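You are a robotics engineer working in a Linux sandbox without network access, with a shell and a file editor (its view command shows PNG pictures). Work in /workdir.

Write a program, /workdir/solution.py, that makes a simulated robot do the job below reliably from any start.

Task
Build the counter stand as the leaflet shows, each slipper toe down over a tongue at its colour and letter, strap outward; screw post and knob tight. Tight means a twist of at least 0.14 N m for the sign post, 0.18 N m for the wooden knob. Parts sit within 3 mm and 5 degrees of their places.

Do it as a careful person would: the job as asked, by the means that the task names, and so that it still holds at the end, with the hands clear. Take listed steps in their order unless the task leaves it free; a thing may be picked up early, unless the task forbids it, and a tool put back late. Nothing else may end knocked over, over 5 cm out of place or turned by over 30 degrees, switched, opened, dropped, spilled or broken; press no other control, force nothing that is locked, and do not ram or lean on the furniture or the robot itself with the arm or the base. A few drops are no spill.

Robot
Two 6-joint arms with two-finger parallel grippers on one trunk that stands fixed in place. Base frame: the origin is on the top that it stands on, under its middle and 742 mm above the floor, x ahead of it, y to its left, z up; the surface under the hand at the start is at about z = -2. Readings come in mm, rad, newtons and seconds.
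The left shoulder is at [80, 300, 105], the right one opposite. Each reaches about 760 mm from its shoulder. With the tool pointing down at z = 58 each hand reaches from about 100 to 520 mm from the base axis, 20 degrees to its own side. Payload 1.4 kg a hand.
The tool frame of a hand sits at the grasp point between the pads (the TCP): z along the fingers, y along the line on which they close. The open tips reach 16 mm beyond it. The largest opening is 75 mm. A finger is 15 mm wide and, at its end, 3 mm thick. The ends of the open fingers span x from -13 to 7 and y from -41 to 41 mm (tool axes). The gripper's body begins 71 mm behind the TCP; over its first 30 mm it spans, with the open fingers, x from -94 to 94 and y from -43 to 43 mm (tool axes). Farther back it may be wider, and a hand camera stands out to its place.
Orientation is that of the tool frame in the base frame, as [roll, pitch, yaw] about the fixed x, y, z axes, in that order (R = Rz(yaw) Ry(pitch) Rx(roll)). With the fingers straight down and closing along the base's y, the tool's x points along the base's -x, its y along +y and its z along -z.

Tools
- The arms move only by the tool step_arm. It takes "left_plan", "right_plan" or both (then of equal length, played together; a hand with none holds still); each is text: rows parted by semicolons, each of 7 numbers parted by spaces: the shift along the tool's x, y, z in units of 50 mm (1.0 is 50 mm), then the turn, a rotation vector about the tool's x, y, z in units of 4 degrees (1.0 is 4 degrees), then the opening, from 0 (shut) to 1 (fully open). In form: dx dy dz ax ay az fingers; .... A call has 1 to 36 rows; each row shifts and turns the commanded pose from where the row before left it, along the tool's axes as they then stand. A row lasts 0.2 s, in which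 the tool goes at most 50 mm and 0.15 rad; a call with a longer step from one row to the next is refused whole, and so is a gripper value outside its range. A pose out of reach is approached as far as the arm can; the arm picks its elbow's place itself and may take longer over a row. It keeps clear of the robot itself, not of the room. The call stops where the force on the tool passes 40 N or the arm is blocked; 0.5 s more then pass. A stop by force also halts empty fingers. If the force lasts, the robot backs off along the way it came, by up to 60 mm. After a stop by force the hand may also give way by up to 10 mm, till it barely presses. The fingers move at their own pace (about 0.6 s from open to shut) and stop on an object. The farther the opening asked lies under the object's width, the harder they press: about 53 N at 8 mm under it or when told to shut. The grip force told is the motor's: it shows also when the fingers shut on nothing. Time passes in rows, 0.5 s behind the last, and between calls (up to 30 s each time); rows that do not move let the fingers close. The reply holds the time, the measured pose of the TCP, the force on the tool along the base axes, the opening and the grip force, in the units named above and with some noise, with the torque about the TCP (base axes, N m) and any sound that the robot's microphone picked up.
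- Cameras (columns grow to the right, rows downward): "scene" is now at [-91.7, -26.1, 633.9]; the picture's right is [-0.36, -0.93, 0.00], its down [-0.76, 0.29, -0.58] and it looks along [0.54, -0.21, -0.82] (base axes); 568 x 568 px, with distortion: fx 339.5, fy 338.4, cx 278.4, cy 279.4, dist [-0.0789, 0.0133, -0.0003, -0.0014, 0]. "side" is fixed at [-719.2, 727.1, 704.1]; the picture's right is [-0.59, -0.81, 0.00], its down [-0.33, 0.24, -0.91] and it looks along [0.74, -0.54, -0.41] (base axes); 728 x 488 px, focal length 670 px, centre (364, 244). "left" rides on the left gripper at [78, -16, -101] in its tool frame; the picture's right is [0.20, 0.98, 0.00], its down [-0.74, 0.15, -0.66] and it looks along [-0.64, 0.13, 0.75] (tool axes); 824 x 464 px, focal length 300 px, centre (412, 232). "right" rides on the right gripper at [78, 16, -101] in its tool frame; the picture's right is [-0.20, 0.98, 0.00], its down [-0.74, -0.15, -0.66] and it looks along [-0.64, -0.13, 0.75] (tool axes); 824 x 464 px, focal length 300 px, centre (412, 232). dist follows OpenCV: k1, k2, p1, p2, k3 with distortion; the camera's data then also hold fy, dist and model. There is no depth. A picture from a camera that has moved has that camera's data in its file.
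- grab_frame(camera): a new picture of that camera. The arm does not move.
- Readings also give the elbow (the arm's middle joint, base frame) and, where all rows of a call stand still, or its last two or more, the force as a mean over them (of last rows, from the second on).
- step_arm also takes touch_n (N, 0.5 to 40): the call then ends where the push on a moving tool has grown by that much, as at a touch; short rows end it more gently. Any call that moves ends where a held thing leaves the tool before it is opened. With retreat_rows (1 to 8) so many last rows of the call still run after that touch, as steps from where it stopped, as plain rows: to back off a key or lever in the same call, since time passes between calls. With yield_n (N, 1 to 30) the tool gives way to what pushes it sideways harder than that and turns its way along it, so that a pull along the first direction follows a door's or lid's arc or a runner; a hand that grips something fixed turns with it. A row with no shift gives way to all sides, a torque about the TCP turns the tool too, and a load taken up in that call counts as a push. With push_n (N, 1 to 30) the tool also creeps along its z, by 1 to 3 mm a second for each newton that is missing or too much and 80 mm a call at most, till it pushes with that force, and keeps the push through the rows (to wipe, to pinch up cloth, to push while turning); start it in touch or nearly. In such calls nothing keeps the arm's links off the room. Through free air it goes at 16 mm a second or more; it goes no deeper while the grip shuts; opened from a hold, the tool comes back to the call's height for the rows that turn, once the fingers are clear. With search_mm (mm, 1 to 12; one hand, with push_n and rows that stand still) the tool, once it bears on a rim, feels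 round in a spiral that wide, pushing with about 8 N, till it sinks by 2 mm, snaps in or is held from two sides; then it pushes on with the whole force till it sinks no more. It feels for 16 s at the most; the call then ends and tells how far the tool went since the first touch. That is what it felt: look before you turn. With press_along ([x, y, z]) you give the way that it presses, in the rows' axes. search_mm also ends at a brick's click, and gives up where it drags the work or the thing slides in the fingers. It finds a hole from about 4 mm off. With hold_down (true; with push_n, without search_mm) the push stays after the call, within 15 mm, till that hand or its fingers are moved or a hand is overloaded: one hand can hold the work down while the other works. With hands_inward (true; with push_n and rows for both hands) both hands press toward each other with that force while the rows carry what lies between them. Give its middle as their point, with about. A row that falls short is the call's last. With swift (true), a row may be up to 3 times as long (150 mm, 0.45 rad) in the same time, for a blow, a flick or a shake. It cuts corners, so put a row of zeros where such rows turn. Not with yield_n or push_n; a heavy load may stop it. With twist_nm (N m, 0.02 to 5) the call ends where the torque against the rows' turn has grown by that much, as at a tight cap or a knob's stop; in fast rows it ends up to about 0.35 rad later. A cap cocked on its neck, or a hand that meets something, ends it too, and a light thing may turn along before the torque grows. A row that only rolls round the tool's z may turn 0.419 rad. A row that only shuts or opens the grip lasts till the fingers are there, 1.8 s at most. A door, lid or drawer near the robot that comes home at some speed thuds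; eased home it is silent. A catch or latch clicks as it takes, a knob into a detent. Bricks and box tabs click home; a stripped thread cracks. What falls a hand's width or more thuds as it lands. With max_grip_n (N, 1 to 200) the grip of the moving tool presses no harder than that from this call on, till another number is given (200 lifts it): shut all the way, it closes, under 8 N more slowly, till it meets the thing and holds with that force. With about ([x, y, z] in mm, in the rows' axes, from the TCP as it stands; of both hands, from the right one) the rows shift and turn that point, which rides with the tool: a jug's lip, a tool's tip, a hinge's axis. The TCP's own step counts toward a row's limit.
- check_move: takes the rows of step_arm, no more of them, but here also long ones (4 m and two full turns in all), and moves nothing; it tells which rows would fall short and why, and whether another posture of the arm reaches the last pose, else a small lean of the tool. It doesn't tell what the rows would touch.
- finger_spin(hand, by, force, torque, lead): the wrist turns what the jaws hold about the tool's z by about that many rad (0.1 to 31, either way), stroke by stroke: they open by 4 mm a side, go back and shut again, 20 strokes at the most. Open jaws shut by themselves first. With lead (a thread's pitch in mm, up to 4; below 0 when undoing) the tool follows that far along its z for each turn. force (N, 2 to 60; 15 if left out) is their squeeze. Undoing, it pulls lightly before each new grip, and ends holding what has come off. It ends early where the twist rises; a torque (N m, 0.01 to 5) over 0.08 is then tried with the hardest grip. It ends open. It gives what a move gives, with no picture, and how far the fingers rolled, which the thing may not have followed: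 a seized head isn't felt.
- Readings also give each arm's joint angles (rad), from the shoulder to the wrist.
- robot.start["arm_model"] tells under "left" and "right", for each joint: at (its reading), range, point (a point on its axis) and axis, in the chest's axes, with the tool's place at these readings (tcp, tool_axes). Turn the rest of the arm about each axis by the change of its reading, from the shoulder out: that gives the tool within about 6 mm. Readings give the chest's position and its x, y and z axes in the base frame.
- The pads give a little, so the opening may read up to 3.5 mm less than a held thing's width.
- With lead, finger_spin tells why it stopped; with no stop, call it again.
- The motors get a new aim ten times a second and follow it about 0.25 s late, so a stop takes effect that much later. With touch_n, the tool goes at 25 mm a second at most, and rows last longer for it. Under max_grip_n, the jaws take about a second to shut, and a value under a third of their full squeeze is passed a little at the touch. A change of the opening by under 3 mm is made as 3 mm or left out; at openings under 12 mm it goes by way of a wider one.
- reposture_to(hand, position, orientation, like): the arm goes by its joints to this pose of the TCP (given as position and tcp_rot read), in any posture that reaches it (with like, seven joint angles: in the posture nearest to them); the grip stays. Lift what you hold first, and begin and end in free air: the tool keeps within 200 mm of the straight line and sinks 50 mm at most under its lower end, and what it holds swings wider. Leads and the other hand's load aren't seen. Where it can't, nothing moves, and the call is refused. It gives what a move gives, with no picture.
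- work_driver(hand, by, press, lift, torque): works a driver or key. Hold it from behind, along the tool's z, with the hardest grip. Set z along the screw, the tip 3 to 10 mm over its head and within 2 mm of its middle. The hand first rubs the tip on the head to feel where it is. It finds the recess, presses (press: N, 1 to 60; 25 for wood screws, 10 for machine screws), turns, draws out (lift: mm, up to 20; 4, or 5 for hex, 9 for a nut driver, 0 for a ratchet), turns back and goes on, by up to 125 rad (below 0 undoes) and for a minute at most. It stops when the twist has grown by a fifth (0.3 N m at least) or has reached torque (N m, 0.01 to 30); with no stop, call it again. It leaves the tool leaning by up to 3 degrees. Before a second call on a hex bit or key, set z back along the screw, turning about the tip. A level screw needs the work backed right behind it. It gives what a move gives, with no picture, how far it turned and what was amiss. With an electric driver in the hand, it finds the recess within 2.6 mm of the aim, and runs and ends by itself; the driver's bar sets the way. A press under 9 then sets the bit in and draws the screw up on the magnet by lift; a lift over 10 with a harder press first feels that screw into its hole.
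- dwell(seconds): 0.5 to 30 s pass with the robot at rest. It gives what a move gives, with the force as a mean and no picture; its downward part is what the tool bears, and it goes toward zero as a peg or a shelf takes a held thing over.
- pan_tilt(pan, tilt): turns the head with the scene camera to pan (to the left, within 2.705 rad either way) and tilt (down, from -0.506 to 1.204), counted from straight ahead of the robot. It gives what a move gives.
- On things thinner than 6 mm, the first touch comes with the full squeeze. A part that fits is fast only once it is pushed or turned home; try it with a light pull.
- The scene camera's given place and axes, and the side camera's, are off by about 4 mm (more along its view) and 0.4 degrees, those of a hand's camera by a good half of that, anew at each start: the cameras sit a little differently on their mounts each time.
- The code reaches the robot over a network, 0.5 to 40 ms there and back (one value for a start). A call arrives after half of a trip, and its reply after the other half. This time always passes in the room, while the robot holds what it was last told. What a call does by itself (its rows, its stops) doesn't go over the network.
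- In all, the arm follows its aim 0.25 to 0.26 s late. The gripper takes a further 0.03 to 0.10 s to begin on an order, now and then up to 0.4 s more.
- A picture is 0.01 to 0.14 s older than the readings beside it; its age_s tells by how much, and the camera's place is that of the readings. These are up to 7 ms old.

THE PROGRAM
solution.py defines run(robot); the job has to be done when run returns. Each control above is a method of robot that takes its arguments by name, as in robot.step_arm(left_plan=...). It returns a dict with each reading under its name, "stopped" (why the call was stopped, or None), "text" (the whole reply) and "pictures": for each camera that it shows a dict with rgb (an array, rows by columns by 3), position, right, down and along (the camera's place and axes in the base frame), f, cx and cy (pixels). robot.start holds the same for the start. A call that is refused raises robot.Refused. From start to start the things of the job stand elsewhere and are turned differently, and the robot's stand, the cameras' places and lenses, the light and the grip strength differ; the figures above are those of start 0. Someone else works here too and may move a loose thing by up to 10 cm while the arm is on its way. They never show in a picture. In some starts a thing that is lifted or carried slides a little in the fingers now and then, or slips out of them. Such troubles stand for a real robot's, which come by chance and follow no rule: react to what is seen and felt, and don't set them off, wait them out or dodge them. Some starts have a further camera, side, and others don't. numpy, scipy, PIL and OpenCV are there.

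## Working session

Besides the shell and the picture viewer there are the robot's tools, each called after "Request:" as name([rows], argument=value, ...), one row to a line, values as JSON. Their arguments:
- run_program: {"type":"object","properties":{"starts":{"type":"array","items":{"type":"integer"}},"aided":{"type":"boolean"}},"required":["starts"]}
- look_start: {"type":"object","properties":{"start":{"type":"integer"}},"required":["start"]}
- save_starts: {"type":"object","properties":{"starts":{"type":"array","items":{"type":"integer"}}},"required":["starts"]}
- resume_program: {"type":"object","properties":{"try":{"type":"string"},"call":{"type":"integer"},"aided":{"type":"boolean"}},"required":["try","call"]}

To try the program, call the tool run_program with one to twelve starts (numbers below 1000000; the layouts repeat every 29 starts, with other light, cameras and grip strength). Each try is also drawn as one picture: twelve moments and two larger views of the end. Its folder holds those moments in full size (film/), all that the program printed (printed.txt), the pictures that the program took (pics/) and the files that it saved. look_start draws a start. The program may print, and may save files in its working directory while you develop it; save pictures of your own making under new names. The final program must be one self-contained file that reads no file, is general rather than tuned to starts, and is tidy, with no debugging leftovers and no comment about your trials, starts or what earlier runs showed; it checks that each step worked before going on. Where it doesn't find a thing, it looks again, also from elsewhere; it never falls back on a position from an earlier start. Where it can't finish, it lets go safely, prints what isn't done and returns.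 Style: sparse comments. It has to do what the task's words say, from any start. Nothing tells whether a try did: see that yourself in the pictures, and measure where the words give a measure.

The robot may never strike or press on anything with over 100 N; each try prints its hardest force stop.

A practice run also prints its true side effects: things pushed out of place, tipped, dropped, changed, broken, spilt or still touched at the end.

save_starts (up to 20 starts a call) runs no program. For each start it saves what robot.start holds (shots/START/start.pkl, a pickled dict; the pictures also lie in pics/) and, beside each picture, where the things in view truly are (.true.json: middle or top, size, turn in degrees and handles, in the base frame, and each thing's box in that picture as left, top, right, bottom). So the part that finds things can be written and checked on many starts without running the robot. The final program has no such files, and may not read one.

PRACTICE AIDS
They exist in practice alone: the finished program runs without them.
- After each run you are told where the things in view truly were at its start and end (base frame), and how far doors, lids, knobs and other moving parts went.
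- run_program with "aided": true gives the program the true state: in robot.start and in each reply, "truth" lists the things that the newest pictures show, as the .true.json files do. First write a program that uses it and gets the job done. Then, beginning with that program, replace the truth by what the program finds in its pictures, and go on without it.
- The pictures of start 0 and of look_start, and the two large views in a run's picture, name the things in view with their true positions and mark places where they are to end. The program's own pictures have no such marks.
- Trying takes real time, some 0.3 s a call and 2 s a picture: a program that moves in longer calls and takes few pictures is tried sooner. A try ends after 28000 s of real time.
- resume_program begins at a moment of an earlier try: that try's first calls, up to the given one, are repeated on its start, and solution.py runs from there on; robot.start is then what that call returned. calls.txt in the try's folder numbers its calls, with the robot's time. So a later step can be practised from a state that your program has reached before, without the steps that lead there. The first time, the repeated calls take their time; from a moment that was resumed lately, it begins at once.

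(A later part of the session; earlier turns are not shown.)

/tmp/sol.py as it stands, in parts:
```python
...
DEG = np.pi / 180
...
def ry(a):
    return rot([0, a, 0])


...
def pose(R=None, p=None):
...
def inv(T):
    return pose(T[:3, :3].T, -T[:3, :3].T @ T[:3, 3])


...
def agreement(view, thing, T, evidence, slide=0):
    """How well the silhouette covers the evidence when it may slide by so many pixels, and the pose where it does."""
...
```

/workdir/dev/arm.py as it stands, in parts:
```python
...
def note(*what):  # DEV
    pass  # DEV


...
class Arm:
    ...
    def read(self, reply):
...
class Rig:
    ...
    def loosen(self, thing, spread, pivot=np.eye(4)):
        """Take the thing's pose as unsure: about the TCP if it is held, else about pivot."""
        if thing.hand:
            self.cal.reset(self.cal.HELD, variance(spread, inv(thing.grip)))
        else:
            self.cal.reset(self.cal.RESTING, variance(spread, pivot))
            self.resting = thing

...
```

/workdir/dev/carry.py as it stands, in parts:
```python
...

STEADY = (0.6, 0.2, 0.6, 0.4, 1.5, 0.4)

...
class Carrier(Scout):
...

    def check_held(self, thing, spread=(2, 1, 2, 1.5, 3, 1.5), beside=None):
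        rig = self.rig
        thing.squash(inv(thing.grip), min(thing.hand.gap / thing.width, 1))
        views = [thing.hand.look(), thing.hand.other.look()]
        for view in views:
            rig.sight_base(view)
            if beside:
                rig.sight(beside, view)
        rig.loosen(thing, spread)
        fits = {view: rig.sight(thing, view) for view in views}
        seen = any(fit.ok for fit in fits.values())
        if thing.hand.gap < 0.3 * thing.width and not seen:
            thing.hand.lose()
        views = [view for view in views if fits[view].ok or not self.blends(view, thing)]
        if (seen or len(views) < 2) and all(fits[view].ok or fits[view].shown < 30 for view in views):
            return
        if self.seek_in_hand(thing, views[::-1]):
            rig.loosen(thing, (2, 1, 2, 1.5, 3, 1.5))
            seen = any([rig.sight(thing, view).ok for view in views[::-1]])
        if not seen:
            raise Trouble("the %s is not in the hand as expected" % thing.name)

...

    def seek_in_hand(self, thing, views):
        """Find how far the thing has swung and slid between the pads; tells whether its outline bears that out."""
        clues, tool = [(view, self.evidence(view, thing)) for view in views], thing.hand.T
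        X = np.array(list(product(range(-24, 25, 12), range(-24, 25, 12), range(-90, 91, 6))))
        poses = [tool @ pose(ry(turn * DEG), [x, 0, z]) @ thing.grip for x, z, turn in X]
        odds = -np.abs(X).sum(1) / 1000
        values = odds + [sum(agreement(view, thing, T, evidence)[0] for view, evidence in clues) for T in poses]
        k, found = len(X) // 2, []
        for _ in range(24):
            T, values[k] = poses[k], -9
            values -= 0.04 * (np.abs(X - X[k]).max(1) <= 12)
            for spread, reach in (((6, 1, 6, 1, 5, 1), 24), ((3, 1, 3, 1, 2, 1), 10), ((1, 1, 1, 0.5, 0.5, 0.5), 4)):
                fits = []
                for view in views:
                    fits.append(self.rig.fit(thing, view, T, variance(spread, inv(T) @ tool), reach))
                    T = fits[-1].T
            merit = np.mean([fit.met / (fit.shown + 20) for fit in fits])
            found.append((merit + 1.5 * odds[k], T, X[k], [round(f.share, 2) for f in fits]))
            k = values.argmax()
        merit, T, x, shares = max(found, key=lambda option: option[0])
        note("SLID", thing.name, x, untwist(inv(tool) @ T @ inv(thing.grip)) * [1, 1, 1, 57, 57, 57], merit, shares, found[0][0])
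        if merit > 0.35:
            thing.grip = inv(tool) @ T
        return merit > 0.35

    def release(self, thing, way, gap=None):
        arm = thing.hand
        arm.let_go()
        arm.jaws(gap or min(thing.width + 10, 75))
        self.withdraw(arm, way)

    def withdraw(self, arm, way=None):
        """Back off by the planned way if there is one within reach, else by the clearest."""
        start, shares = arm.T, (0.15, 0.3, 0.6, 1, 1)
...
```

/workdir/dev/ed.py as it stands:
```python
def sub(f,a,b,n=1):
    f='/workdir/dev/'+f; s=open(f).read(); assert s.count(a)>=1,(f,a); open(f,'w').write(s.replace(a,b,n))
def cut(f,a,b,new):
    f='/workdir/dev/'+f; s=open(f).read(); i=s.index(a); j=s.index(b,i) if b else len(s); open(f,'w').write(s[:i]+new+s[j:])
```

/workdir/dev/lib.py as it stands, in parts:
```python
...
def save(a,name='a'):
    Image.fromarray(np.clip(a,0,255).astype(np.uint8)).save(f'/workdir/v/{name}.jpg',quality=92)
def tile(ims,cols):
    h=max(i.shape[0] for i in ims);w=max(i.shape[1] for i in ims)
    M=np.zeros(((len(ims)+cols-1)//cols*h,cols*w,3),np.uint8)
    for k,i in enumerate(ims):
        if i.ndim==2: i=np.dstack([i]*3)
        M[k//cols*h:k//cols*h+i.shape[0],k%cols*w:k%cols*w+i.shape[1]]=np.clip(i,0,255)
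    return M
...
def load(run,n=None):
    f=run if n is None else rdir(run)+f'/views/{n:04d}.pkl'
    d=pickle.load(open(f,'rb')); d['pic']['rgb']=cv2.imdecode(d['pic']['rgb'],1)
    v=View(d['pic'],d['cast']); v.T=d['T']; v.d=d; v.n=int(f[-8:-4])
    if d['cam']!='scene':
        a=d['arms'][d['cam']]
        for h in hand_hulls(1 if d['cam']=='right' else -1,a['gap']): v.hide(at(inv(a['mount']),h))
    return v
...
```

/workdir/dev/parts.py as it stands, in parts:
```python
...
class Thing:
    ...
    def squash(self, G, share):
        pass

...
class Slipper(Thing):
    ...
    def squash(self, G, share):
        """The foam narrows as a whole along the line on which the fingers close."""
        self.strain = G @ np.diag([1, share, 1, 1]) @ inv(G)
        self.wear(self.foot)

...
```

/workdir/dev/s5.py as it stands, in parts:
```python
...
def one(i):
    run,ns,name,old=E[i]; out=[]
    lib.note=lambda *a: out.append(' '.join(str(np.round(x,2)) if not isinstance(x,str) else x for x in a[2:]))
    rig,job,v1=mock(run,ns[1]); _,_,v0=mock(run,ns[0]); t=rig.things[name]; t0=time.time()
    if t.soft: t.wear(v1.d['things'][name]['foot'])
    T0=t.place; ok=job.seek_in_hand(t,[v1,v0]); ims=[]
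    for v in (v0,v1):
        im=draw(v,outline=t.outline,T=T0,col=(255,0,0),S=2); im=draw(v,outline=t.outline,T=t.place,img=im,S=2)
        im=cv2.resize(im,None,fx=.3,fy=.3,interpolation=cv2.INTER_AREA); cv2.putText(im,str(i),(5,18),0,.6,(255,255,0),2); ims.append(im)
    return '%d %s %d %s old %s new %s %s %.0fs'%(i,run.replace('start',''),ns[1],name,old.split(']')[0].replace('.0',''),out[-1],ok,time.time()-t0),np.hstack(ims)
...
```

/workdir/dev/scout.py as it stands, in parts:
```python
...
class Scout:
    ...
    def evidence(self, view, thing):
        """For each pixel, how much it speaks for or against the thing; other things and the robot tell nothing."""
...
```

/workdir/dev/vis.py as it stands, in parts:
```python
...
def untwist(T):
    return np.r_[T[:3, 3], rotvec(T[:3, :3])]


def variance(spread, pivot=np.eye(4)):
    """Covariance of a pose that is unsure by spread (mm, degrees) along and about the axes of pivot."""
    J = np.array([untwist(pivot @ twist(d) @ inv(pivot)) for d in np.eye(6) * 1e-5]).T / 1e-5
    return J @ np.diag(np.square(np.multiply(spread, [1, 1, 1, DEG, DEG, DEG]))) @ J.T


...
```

```bash
cd /workdir/dev; sed -i 's/mock(/rigview(/g; s/Pool(4)/Pool(2)/' s5.py; OMP_NUM_THREADS=1 timeout 560 python3 s5.py 2>&1 | tail -50 | cut -c1-170
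```

```text
0 039_62 770 knob old [0 0 -2 new [0 0 0] [ 3.3 0.1 0.8 0.7 -1.2 -0.7] 0.73 [0.89 0.92] 0.73 True 5s
1 039_71 840 knob old [0 0 2 new [0 0 0] [-0.3 0.1 0.1 0.1 -0.1 -0.1] 0.6 [0.5 0.97] 0.6 True 5s
2 039_71 847 knob old [10 0 33 new [0 0 0] [ 2.0 -0.0 1.3 -0.5 0.7 0.5] 0.56 [0.48 0.93] 0.56 True 5s
3 039_71 850 knob old [2 -2 0 new [0 0 0] [ 0.8 -0.3 -3.6 -0.0 -3.7 0.1] 0.6 [0.52 0.96] 0.6 True 5s
4 039_80 142 tongue 2 old [10 16 -10 new [0 0 0] [-2.0 0.8 -0.7 0.5 2.5 0.0] 0.48 [0.34 0.89] 0.48 True 5s
5 039_80 145 tongue 2 old [12 16 -37 new [0 0 0] [-4.3 0.0 -4.4 0.2 3.5 0.1 ] 0.51 [0.43 0.9 ] 0.51 True 5s
6 039_80 152 tongue 2 old [-16 6 41 new [-12 0 24] [-22.7 0.0 -9.2 0.2 39.8 0.3] 0.69 [0.91 0.91] 0.22 True 5s
7 039_85 149 tongue 6 old [0 2 -1 new [ 12 0 -24] [-0.3 1.7 -2.2 0.4 -2.4 -1.6] 0.58 [0.87 0.72] 0.46 True 6s
8 043_100 428 purple slipper 1 old [-12 10 -12 new [0 0 0] [-34.7 -0.0 -14.5 0.2 8.3 -0.3 ] 0.26 [0.63 0. ] 0.26 False 8s
9 043_101 808 sign old [0 -2 0 new [0 0 0] [-0.0 -2.0 -0.3 0.4 -0.2 0.0] 0.58 [0.96 0.45] 0.58 True 7s
10 043_102 890 knob old [0 -2 -11 new [0 0 0] [-0.6 -0.1 1.2 -0.1 3.6 0.6] 0.46 [0.39 0.8 ] 0.46 True 5s
11 044_116 327 orange slipper 2 old [-10 6 5 new [-12 12 0] [-11.7 -1.8 7.2 2.7 6.0 0.0] 0.29 [0.44 0.32] 0.26 False 8s
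12 044_121 720 sign old [0 2 -3 new [0 0 0] [-1.1 -0.1 3.2 1.1 0.2 0.7] 0.55 [0.98 0.34] 0.55 True 6s
13 044_124 279 tongue 6 old [4 10 -4 new [0 0 0] [-1.0 0.2 2.9 0. -0.0 -0.1] 0.58 [0.64 0.92] 0.58 True 6s
14 044_124 287 tongue 6 old [6 4 -4 new [0 0 0] [ -1.9 -0.1 -10.3 0.0 0.6 -0.1] 0.61 [0.74 0.95] 0.61 True 6s
15 044_128 118 tongue 1 old [4 -2 -9 new [0 0 0] [-2. 0.1 0.4 -0.1 0.6 0.4] 0.5 [0.42 0.88] 0.5 True 5s
16 044_128 121 tongue 1 old [6 -2 -11 new [0 0 0] [-0.4 0.1 0.3 0.2 0.2 0.1] 0.47 [0.34 0.9 ] 0.47 True 5s
17 044_128 844 knob old [6 0 -9 new [0 0 0] [ 3.1 0.1 2.3 0.1 -1.2 -0.3] 0.64 [0.77 0.87] 0.64 True 5s
18 045_134 261 tongue 6 old [00 00 00 new [0 0 0] [-0.0 0.1 -0.4 -0.0 1.1 0.5 ] 0.55 [0.47 0.89] 0.55 True 6s
19 045_137 180 tongue 2 old [2 0 -7 new [ 12 0 -18] [-1.4 0.7 -0.9 -0.3 -0.4 -0.6 ] 0.54 [0.81 0.72] 0.27 True 6s
20 045_137 591 post old [-14 16 16 new [ 12 0 -18] [23.2 0.6 8.3 -0.1 -5.6 0.1] 0.55 [0.78 0.9 ] 0.46 True 8s
21 045_137 603 post old [-12 16 26 new [24 0 0] [36.5 0.8 6.2 0.3 -7.9 -0.6] 0.63 [0.97 0.94] 0.49 True 8s
22 045_137 613 post old [-2 16 67 new [ 24 0 -30] [ 28.5 0.6 -10.0 0.0 -31.5 -0.8] 0.39 [0.4 1. ] 0.08 True 7s
23 045_137 622 post old [8 2 -65 new [-24 0 78] [-25.1 0.4 11. -0.8 81.7 0.5] 0.54 [0.98 0.99] 0.19 True 7s
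24 045_139 812 knob old [0 0 2 new [0 0 0] [-0.1 -0.2 0.5 -0.5 -0.2 0.6] 0.57 [0.47 0.96] 0.57 True 5s
25 045_143 978 teal slipper 2 old [0 8 -10 new [24 0 0] [29.9 3.8 -9.0 -0.9 2.8 1.8] 0.06 [0. 0.26] 0.03 False 7s
26 045_143 1012 teal slipper 2 old [0 8 -10 new [ 24 -24 0] [ 22.2 2.9 -16.0 0.0 -7.3 1.2] 0.1 [0. 0.44] 0.08 False 7s
27 045_143 1053 teal slipper 2 old [2 4 -10 new [0 0 0] [13.5 3.3 -8.7 -0.3 6.7 0.7] 0.19 [0. 0.49] 0.19 False 7s
28 045_143 1097 teal slipper 2 old [0 12 -10 new [0 0 0] [10.5 3.0 -5.0 -1.3 6.2 1.3] 0.15 [0. 0.39] 0.15 False 8s
29 045_143 1143 teal slipper 2 old [0 2 -10 new [0 0 0] [-1.4 0.6 4.6 -0.7 -5.0 0.4] 0.02 [0. 0.05] 0.02 False 7s
30 045_148 345 orange slipper 2 old [-10 6 6 new [-12 24 0] [-16.7 3.0 20.2 -1.6 -4.3 -1.4] 0.28 [0.07 0.8 ] 0.26 False 8s
31 045_152 600 post old [2 2 2 new [0 0 0] [-0.7 -0.8 -0.5 -0.1 0.1 0.2] 0.61 [0.62 0.96] 0.61 True 8s
32 045_152 620 post old [-16 12 -84 new [0 0 0] [-0.1 0.0 0.7 0.2 0.7 -0.2] 0.5 [0.45 0.95] 0.5 True 8s
33 045_152 629 post old [14 6 85 new [ 0 -24 72] [-10.4 0.3 -17.1 1.2 84.6 -0.1] 0.5 [0.98 0.93] 0.09 True 7s
34 045_152 636 post old [8 -8 -34 new [0 0 0] [-2.9 0.0 -1.0 0.0 0.9 -0.0] 0.4 [0.19 0.84] 0.4 True 8s
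35 045_152 671 post old [10 2 -80 new [0 0 0] [-3.7 -0.5 -0.5 -0.2 2.5 0.1] 0.37 [0.17 0.88] 0.37 True 9s
36 045_152 700 post old [12 14 -42 new [0 0 0] [-1.8 3.2 7.5 -0.9 3.5 -0.7] 0.44 [0.24 0.97] 0.44 True 8s
37 045_152 711 post old [-12 16 24 new [ 0 0 24] [-19.4 0.1 3.9 -0.4 31.9 0.3] 0.76 [0.96 0.93] 0.53 True 10s
38 045_152 741 post old [0 -2 -70 new [0 0 0] [ 0.0 0.1 0.4 -0.1 1.1 0.1] 0.37 [0.03 0.97] 0.37 True 8s
39 045_152 788 post old [-14 12 -82 new [0 0 0] [-2.1 -0.4 2.0 -0.1 1.2 0.1] 0.54 [0.4 0.97] 0.54 True 10s
40 045_152 796 post old [10 6 82 new [ 0 -24 72] [-10.5 -0.3 -14.8 -0.1 81.4 0.0] 0.54 [0.92 0.96] 0.04 True 8s
41 045_152 804 post old [16 -2 -37 new [0 0 0] [-0.4 0.0 1.2 0.1 0.7 -0.1 ] 0.48 [0.39 0.84] 0.48 True 8s
42 045_152 812 post old [2 16 7 new [-24 -24 6] [-41.7 -0.2 -23.8 -0.3 10.3 0.3 ] 0.65 [0.93 0.95] 0.52 True 8s
43 045_152 831 post old [12 16 4 new [-24 -24 0] [-35.0 -0.8 -34.4 -0.2 0.5 0.1] 0.67 [0.94 0.98] 0.56 True 10s
```

```bash
cd /workdir/dev; python3 -c "
from lib import *
R=pickle.load(open('/tmp/s5.pkl','rb')); save(tile([R[i] for i in (8,11,30,20)],1))"; for x in "043_start100 428" "044_start116 327" "045_start148 345"; do set -- $x; grep -A22 " pic $2 " ../runs/$1/log.txt | grep -v " base \| pic " | head -9 | cut -c1-110; echo; done
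```

```text
 751.0   sight purple slipper 1 right False 94 0.47 22 [3.5 0.6 -2.2 -4.9 -2.5 0.5 -0.2] 0.57
 751.0   sight purple slipper 1 left True 106 0.95 18 [2.5 7.8 -5.5 -6.5 -1.1 0.6 -0.4] 31.78
 751.0 SLID purple slipper 1 [-12.0 10.0 -12.0] 1.26 1.14
 751.0   sight purple slipper 1 left True 111 0.96 33 [-0.2 -17.8 3.3 -13.8 -0.4 0.1 -0.2] 15.55
 751.0   sight purple slipper 1 right True 80 0.95 17 [1.7 0.4 -0.6 -1.1 0.4 -0.3 -0.1] 5.86
 751.0 bring purple slipper 1 right inf
 751.0 PASS purple slipper 1 to left 229 [0.4 42.0 10.0] [0.00 -1.00 0.00] 64.00 8.16 9.55
 773.3   sight purple slipper 1 right True 80 0.90 20 [0.37 0.39 0.14 -0.36 0.46 0.39 -0.10] 0.65
 773.3   sight purple slipper 1 left True 156 0.95 16 [-1.4 -2.0 0.8 -2.1 0.5 -0.3 -0.2] 7.48

 555.4   sight tongue 5 right True 24 0.76 10 [-0.02 -0.04 -0.03 -0.02 -0.21 0.01 -0.04] 1.15
 555.4   sight tongue 5 left True 78 0.81 6 [-0.03 -0.09 -0.19 -0.26 0.18 -0.29 -0.42] 2.81
 555.4   sight orange slipper 2 right True 88 0.85 24 [-0.2 0.8 0.3 -1.5 -0.3 0.2 0.2] 1.02
 555.4   sight orange slipper 2 left False 141 0.50 13 [-0.4 1.0 -5.4 2.6 -1.2 -0.7 0.2] 1.02
 555.4 SLID orange slipper 2 [-10.0 6.0 5.0] 1.40 1.18
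 555.4   sight orange slipper 2 left True 150 0.78 39 [0.9 -0.6 0.7 0.3 -5.2 0.5 0.7] 10.00
 555.4   sight orange slipper 2 right True 95 0.62 7 [-0.2 -0.5 0.1 -1.0 0.0 -1.3 0.2] 4.42
 560.5   sight tongue 5 right True 19 0.85 6 [-0.11 -0.07 -0.07 -0.00 -0.15 -0.03 -0.14] 1.75
 560.5   sight tongue 5 left True 78 0.82 6 [0.09 0.03 -0.07 -0.09 0.10 -0.28 -0.39] 3.00

 600.3   sight orange slipper 2 left False 71 0.39 21 [-0.5 0.8 -2.7 0.9 0.1 1.3 -0.1] 3.93
 600.3   sight orange slipper 2 right True 93 0.54 13 [1.0 3.0 1.3 1.0 -0.2 0.7 -0.2] 3.66
 600.3 SLID orange slipper 2 [-10.0 6.0 6.0] 0.60 0.37
 600.3   sight orange slipper 2 right True 82 0.98 26 [-0.5 1.0 0.8 3.1 0.1 0.0 0.0] 0.44
 600.3   sight orange slipper 2 left True 82 0.89 13 [-1.3 -0.7 0.6 -1.0 0.8 0.9 -0.0] 6.69
 600.3 bring orange slipper 2 left inf
 600.3 PASS orange slipper 2 to right 37 [0.4 -58.0 10.0] [0.00 0.00 1.00] 54.00 5.64 7.58
 610.2   sight orange slipper 2 left True 92 0.95 19 [-0.6 -1.0 0.5 -0.7 2.7 0.4 -0.2] 3.62
 610.2   sight orange slipper 2 right True 74 0.94 10 [-0.36 0.80 0.52 -0.69 0.06 -0.23 -0.09] 2.12
```

View /workdir/v/a.jpg

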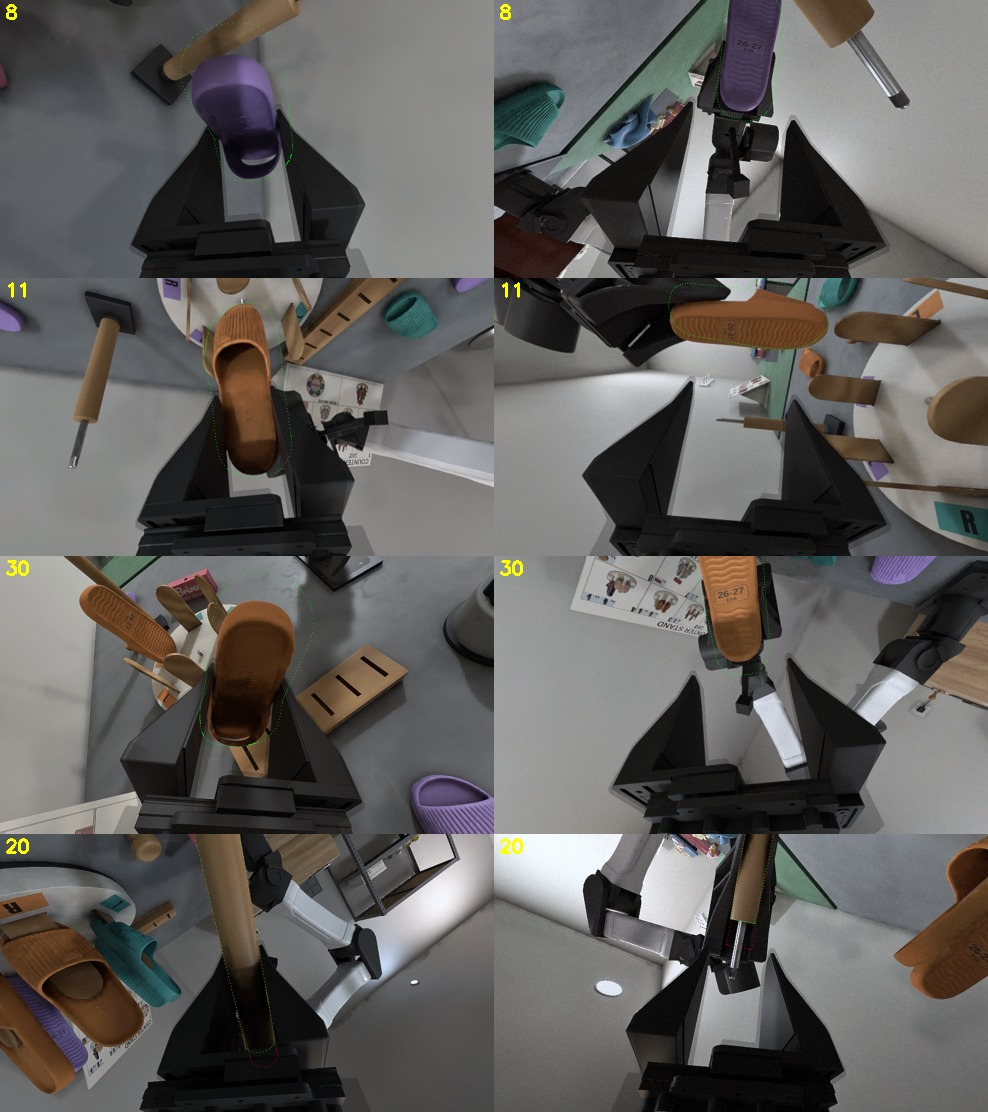

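```bash
cd /workdir/dev; python3 - <<'E'
s=open('s5.py').read()
s=s.replace("""    T0=t.place;""","""    if t.soft: t.squash(inv(t.grip),min(v0.d['arms'][t.hand.name]['gap']/{8:64,11:55.5,30:64}.get(i,55.5),1))
    T0=t.place;""")
open('s5.py','w').write(s)
E
OMP_NUM_THREADS=1 python3 s5.py 8 11 30 | cut -c1-170; grep -n "heel\|play" parts.py | head -20; grep -n "def give_way" -A16 scout.py; grep -n "def views_of" -A32 scout.py; cat fall.sh
```

```text
8 043_100 428 purple slipper 1 old [-12 10 -12 new [-12 0 0] [ 5.7 -3.3 16.7 0.4 1.0 -0.8] 0.43 [0.84 0.21] 0.39 True 8s
11 044_116 327 orange slipper 2 old [-10 6 5 new [0 0 0] [-2.1 -0.9 2.7 -0.6 0.5 -0.7] 0.51 [0.39 0.84] 0.51 True 8s
30 045_148 345 orange slipper 2 old [-10 6 6 new [-12 0 -12] [-6.0 -0.2 19.1 0.2 -5.1 1.6] 0.34 [0.76 0.15] 0.32 False 8s
26:    play = [0.2, 0.2, 2, 0.1, 0.1, 0.1], np.eye(4)
78:    play = [0.3, 0.3, 3, 2, 1, 0.7], pose(p=[0, 0, 11])
100:    pad, heel = [0, -50, 9], [0, -54, 9]
103:    play = [2, 2, 2, 4, 3, 4], pose(p=[0, 65, 15])
180:    play = [0.5, 0.5, 3, 0.5, 0.5, 4], np.eye(4)
145:    def give_way(self, arm, postures, gap):
146-        if not arm.other.held and ball_gaps(*arm.balls(postures), *arm.other.balls()).min() < gap:
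147-            arm.other.park(postures)
148-
149-    def loose(self):
150-        rack = self.rig.things["rack"]
151-        return [t for t in self.rig.things.values() if not (t.mounted or t.hand or t in rack.seats or isinstance(t, Leaflet))]
152-
153-    def inspect(self, thing, around=130):
154-        for view in self.views_of(thing, 3, facing=thing.T[:3, 1] if thing.seats else None):
155-            for other in self.loose():
156-                if other.rough and other is not thing and isinstance(other, (Sign, Post, Knob)) and not other.lost:
157-                    if view.arm.frames(at(other.T, other.points)):
158-                        self.locate(other, [view], 40)
159-            leaflet = self.rig.things["leaflet"]
160-            if leaflet.rough and np.linalg.norm(leaflet.T[:3, 3] - view.T[:3, 3]) < 450:
161-                fit = self.rig.fit(leaflet, view, leaflet.T, variance([6, 6, 0.5, 0.1, 0.3, 1.5]), 10)
116:    def views_of(self, thing, count=4, near=210, facing=None):
117-        """Pictures of the thing from a free hand, each from another side."""
118-        rig, used, steep = self.rig, [], 0.92 if isinstance(thing, Slipper) and not thing.mounted else 0.7
119-        points, middle = at(thing.T, corners(thing.points.min(0), thing.points.max(0))), at(thing.T, thing.middle)
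120-        inner, names = at(thing.T, thing.points[::len(thing.points) // 24 + 1]), [t.name for t in (thing, *thing.seats)]
121-        for _ in range(count):
122-            options = []
123-            for arm in (arm for arm in rig.arms if not arm.held):
124-                q, C = (a[:400] for a in arm.viewpoints(points, near, 400, 22, 85, count=20000))
125-                clear = arm.space(alone=not arm.other.held).clearance(q, 32) > 31 if len(q) else []
126-                q, eyes = q[clear], C[clear, :3, 3]
127-                far = np.linalg.norm(middle - eyes, axis=1)
128-                rays = (middle - eyes) / far[:, None]
129-                cost = far / 150 + np.abs(rays[:, 2] + steep) * 3 + travel(q, arm.q) / 1500
130-                cost += [4 * (1 - rig.visible(eye, inner, arm.other.balls(), names, thing.colour).mean()) for eye in eyes]
131-                cost += sum(3 * np.maximum(rays @ ray, 0) ** 4 for ray in used)
132-                cost += 0 if facing is None else 4 * np.abs(rays @ facing)
133-                options.append((cost.min(initial=99), arm, q, cost))
134-            for _, arm, q, cost in sorted(options, key=lambda o: o[0]):
135-                if len(q):
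136-                    self.give_way(arm, q[cost.argmin()], 45)
137-                if arm.take_best(q, cost, 30):
138-                    view = arm.look()
139-                    rig.sight_base(view)
140-                    view.T = arm.camera()
141-                    used.append(unit(middle - view.T[:3, 3]))
142-                    yield view
143-                    break
144-
145-    def give_way(self, arm, postures, gap):
146-        if not arm.other.held and ball_gaps(*arm.balls(postures), *arm.other.balls()).min() < gap:
147-            arm.other.park(postures)
148-
export OMP_NUM_THREADS=1 OPENBLAS_NUM_THREADS=1; (timeout 550 python3 f2.py 0 1 2 3 4 5 6 7 8 9 10 11 41 13 14 > /tmp/fa.txt 2>&1 &  timeout 550 python3 f2.py 15 16 17 18 19 20 21 22 23 24 25 26 27 28 > /tmp/fb.txt 2>&1; wait); cat /tmp/fa.txt /tmp/fb.txt | sed 's/\] 6 [^|]*|/]/'
```

```bash
cd /workdir/dev; grep -n "def squash" -A14 parts.py | tail -32; grep -n "def wear" -A8 parts.py; grep -n vagueness parts.py; python3 -c "
from lib import *
R=pickle.load(open('/tmp/s5.pkl','rb')); save(tile([R[i] for i in (8,11,30)],1))"; grep -h "TAKE\|PASS" ../runs/043_start100/log.txt | awk '$1<751' | tail -2;  grep -h "TAKE\|PASS" ../runs/044_start116/log.txt | awk '$1<555' | tail -1; grep -h "TAKE\|PASS" ../runs/045_start148/log.txt | awk '$1<600' | tail -2
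```

```text
50:    def squash(self, G, share):
51-        pass
52-
53-    def gripped(self, G, width):
54-        """Fingers that close askew turn a thing square to themselves; gives that move and the width between them."""
55-        return np.eye(4), width
56-
57-    def solids(self, T):
58-        return [(T @ S, half, round_) for S, half, round_ in self.bulk]
59-
60-    def balls(self, T):
61-        return np.column_stack([at(T, self.cloud[:, :3]), self.cloud[:, 3]])
62-
63-    def level_axes(self, T):
64-        return pose(T[:3, :3].T, self.middle)
--
142:    def squash(self, G, share):
143-        """The foam narrows as a whole along the line on which the fingers close."""
144-        self.strain = G @ np.diag([1, share, 1, 1]) @ inv(G)
145-        self.wear(self.foot)
146-
147-    @classmethod
148-    def model(cls, colour, foot):
149-        edge = smooth(cls.SOLE, True)
150-        t = np.roll(edge, -1, 0) - np.roll(edge, 1, 0)
151-        inward = t[:, ::-1] * [-1, 1] / np.linalg.norm(t, axis=1, keepdims=True)
152-        sole = np.vstack([np.column_stack([edge + inward * d, np.interp(edge[:, 1], [-80, 80], z)]) for d, *z in cls.FLANK])
153-        y = np.tile(edge[:, 1], len(cls.FLANK))
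154-        strap = np.vstack([smooth(a, False) for a in cls.ARCHES])
155-        pieces = [P - [0.2, 0, 0] for P in (sole[y < -4], sole[y > -16], strap)]
156-        if not foot:
138:    def wear(self, foot):
139-        self.foot = foot
140-        self.shape([(colour, at(self.strain, P)) for colour, P in self.model(self.colour, foot)])
141-
142-    def squash(self, G, share):
143-        """The foam narrows as a whole along the line on which the fingers close."""
144-        self.strain = G @ np.diag([1, share, 1, 1]) @ inv(G)
145-        self.wear(self.foot)
146-
27:    vagueness = variance([0.1, 0.1, 0.2, 0.1, 0.1, 0.3])
104:    vagueness = variance([0.3, 0.3, 0.3, 0.3, 0.5, 0.3])
 722.2 TAKE purple slipper 1 right grasp 104 [0.4 -16.0 19.1] [0.00 0.34 -0.94] 57.00 cost 7.92 0.00
 739.5 PASS purple slipper 1 to left 25 [0.4 -58.0 10.0] [0.00 0.87 0.50] 54.00 6.91 8.63
 523.3 PASS orange slipper 2 to right 61 [0.4 -36.0 28.0] [0.00 0.87 -0.50] 55.50 5.89 7.61
 565.4 TAKE orange slipper 2 left grasp 102 [0.4 -16.0 19.0] [0.00 0.17 -0.98] 57.00 cost 5.37 0.00
 586.4 PASS orange slipper 2 to right 29 [0.4 -58.0 10.0] [0.00 0.64 0.77] 54.00 4.52 6.15
```

View /workdir/v/a.jpg

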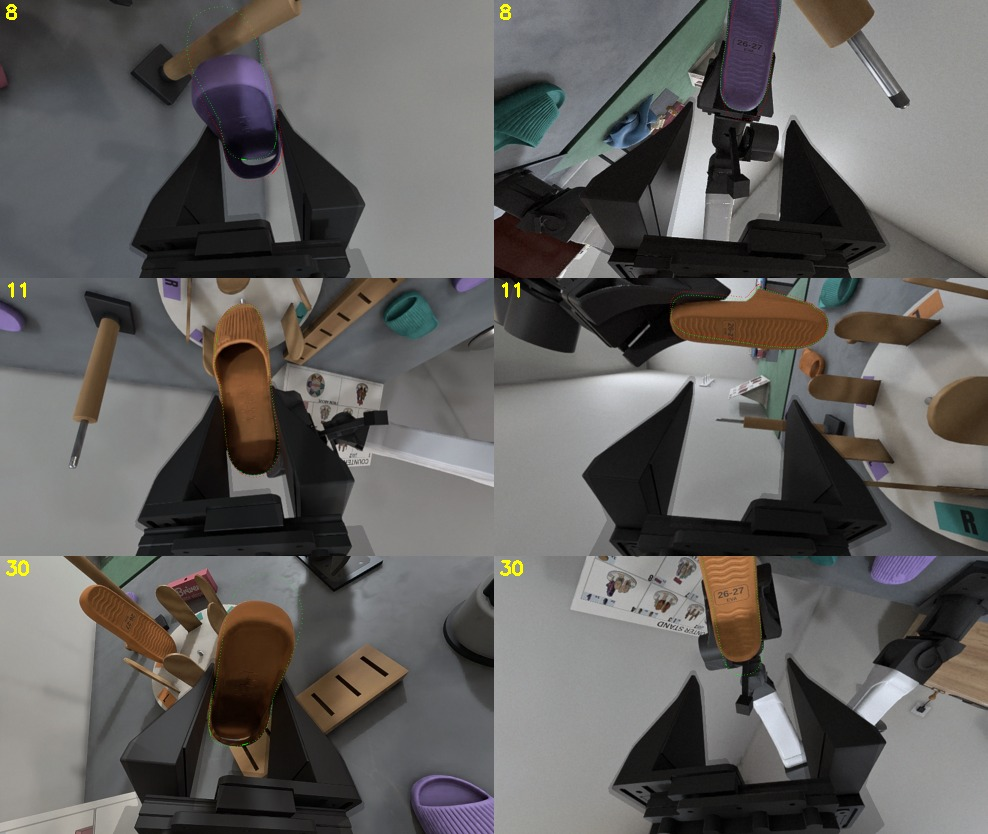

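```bash
cd /workdir/dev; cat > e.py <<'E'
from ed import *
cut('carry.py','''    def seek_in_hand(''','''    def release(''','''    def seek_in_hand(self, thing, views):
        """Find how far the thing has swung and slid between the pads; tells whether its outline bears that out."""
        clues, tool = [(view, self.evidence(view, thing)) for view in views], thing.hand.T

        def slid(x):
            return tool @ pose(ry(x[2] * DEG), [x[0], 0, x[1]]) @ thing.grip

        def value(x):
            return sum(agreement(view, thing, slid(x), evidence)[0] for view, evidence in clues) - np.abs(x).sum() / 1000

        def refined(x):
            T = slid(x)
            for reach in (16, 8):
                stiff, shares = np.linalg.inv(variance(np.multiply(LOOSE, reach / 7), inv(T) @ tool)), []
                for view in views:
                    fit = self.rig.fit(thing, view, T, np.linalg.inv(stiff) + variance([1, 1, 1, 0.5, 0.5, 0.5]), reach)
                    T, stiff = fit.T, stiff + fit.info
                    shares.append(fit.met / (fit.shown + 20))
            return np.mean(shares) - np.abs(x).sum() / 700, T

        X = np.array(list(product(range(-24, 25, 12), range(-24, 25, 12), range(-90, 91, 6))))
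        values, found = np.array([value(x) for x in X]), [refined((0, 0, 0))]
        for _ in range(12):
            x = X[values.argmax()]
            values -= 0.08 * (np.abs(X - x).max(1) <= 12) + (X == x).all(1)
            found.append(refined(max((x + d for d in product((-4, 0, 4), (-4, 0, 4), (-2, 2))), key=value)))
        merit, T = max(found, key=lambda option: option[0])
        note("SLID", thing.name, untwist(inv(tool) @ T @ inv(thing.grip)) * [1, 1, 1, 57, 57, 57], merit, found[0][0])
        if merit > 0.35:
            thing.grip = inv(tool) @ T
        return merit > 0.35

''')
sub('carry.py','''STEADY = (0.6, 0.2, 0.6, 0.4, 1.5, 0.4)''','''STEADY, LOOSE = (0.6, 0.2, 0.6, 0.4, 1.5, 0.4), (2, 1, 2, 1.5, 3, 1.5)''')
sub('carry.py','''spread=(2, 1, 2, 1.5, 3, 1.5), beside''','''spread=LOOSE, beside''')
sub('carry.py','''rig.loosen(thing, (2, 1, 2, 1.5, 3, 1.5))''','''rig.loosen(thing, LOOSE)''')
E
python3 e.py; sed -i 's/{8:64,11:55.5,30:64}/{8:57,11:55.5,30:57}/' s5.py;  OMP_NUM_THREADS=1 timeout 560 python3 s5.py 2>&1 | tail -50 | sed 's/old.*new//' | cut -c1-120
```

```text
0 039_62 770 knob  [ 3.36 0.16 0.77 1.07 -0.83 -0.66] 0.72 0.72 True 3s
1 039_71 840 knob  [-0.3 0.13 0.09 -0.22 -0.16 -0.43] 0.6 0.22 True 3s
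2 039_71 847 knob  [ 2.05 -0.04 1.32 -1.05 0.7 0.3 ] 0.56 0.56 True 3s
3 039_71 850 knob  [ 0.91 -0.25 -3.78 0.98 -3.88 0.6 ] 0.59 0.59 True 3s
4 039_80 142 tongue 2  [-1.35 0.89 -1.39 0.69 2.14 0.21] 0.5 0.5 True 4s
5 039_80 145 tongue 2  [-3.88 0.26 -4.68 0.48 3.27 0.22] 0.51 0.51 True 4s
6 039_80 152 tongue 2  [-22.77 0.28 -9.04 0.37 39.81 0.09] 0.69 0.23 True 4s
7 039_85 149 tongue 6  [-0.3 1.82 -2.46 -0.16 -2.6 -2.83] 0.64 0.64 True 5s
8 043_100 428 purple slipper 1  [-9.89 -2.49 6.7 0.68 8.47 -0.69] 0.78 0.78 True 6s
9 043_101 808 sign  [-0.07 -3. -0.59 1.25 -0.3 0.64] 0.59 0.59 True 5s
10 043_102 890 knob  [-0.56 -0.44 0.88 -0.67 2.16 1.47] 0.47 0.47 True 3s
11 044_116 327 orange slipper 2  [-7.95 -3.01 5.48 -4.88 3.38 -7.34] 0.63 0.63 True 6s
12 044_121 720 sign  [-1.99 -0.29 2.61 1.08 0.73 0.65] 0.54 0.54 True 5s
13 044_124 279 tongue 6  [-1.65 0.39 2.34 0.09 0.42 -0.35] 0.59 0.59 True 5s
14 044_124 287 tongue 6  [ -1.83 -0.05 -10.37 0.12 0.59 -0.05] 0.6 0.47 True 4s
15 044_128 118 tongue 1  [-1.65 0.09 0.17 -0.05 0.37 0.52] 0.51 0.51 True 4s
16 044_128 121 tongue 1  [-0.29 0.12 0.27 0.33 0.12 0.24] 0.47 0.47 True 4s
17 044_128 844 knob  [ 3.17 0.12 2.39 -0.16 -1.03 -0.69] 0.65 0.65 True 3s
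18 045_134 261 tongue 6  [-0.09 0.18 -0.41 0.07 1.13 0.65] 0.55 0.55 True 5s
19 045_137 180 tongue 2  [-1.54 0.8 -0.8 -0.42 -0.27 -0.85] 0.59 0.59 True 5s
20 045_137 591 post  [23.15 0.53 8.65 0.01 -4.24 0.39] 0.52 0.46 True 7s
21 045_137 603 post  [ 4.69 0.8 -5.53 1.99 -7.55 0.02] 0.48 0.47 True 6s
22 045_137 613 post  [ 26.21 0.92 -11.15 0.71 -31.2 -0.68] 0.38 0.12 True 6s
23 045_137 622 post  [ 4.39 0.49 23.14 -0.86 81.41 0.57] 0.33 0.19 False 6s
24 045_139 812 knob  [-0.15 -0.22 0.53 -0.31 -0.01 0.88] 0.57 0.56 True 3s
25 045_143 978 teal slipper 2  [ 8.95 9.43 -2.92 0.64 3.42 -1.14] 0.19 0.19 False 6s
26 045_143 1012 teal slipper 2  [ 6.54 10.07 -0.97 1.44 2. -3.1 ] 0.37 0.37 True 6s
27 045_143 1053 teal slipper 2  [ 6.44 9.28 -0.84 0.87 1.76 -2.94] 0.36 0.36 True 6s
28 045_143 1097 teal slipper 2  [ 5.43 10.42 0.59 1.16 2.71 -3.75] 0.38 0.38 True 5s
29 045_143 1143 teal slipper 2  [ 2.82 4.71 2.45 -1.33 10.45 2.28] 0.07 0.03 False 6s
30 045_148 345 orange slipper 2  [-12.13 0.7 5.99 0.51 2.86 -1.39] 0.7 0.7 True 6s
31 045_152 600 post  [-0.31 -0.72 -1.03 0.57 -0.14 0.83] 0.63 0.63 True 7s
32 045_152 620 post  [0.05 0.08 0.35 1.1 0.27 0.43] 0.53 0.5 True 6s
33 045_152 629 post  [-10.49 0.26 -17.08 1.2 84.64 -0.51] 0.51 0.33 True 6s
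34 045_152 636 post  [-2.49 0.09 -0.88 0.05 0.7 -0.07] 0.4 0.4 True 6s
35 045_152 671 post  [-4.09 -0.61 -0.02 -0.51 3.06 0.06] 0.37 0.37 True 7s
36 045_152 700 post  [ 1.62 3.75 5.78 -0.55 0.04 -1.25] 0.47 0.47 True 6s
37 045_152 711 post  [-19.24 0.19 3.73 0.81 31.92 2.7 ] 0.76 0.71 True 8s
38 045_152 741 post  [-0.06 0.1 0.54 0.07 1.25 0.38] 0.37 0.37 True 6s
39 045_152 788 post  [-2.06 -0.42 1.84 0.43 0.96 0.64] 0.54 0.54 True 8s
40 045_152 796 post  [-10.55 -0.32 -14.86 -0.07 81.36 0.38] 0.56 0.03 True 6s
41 045_152 804 post  [-0.17 0.03 1.25 0.21 0.21 -0.06] 0.48 0.48 True 6s
42 045_152 812 post  [-41.64 -0.16 -23.95 -0.23 10.32 0.33] 0.66 0.53 True 7s
43 045_152 831 post  [-0.92 -0.67 -0.76 0.42 -0.35 0.75] 0.56 0.56 True 8s
```

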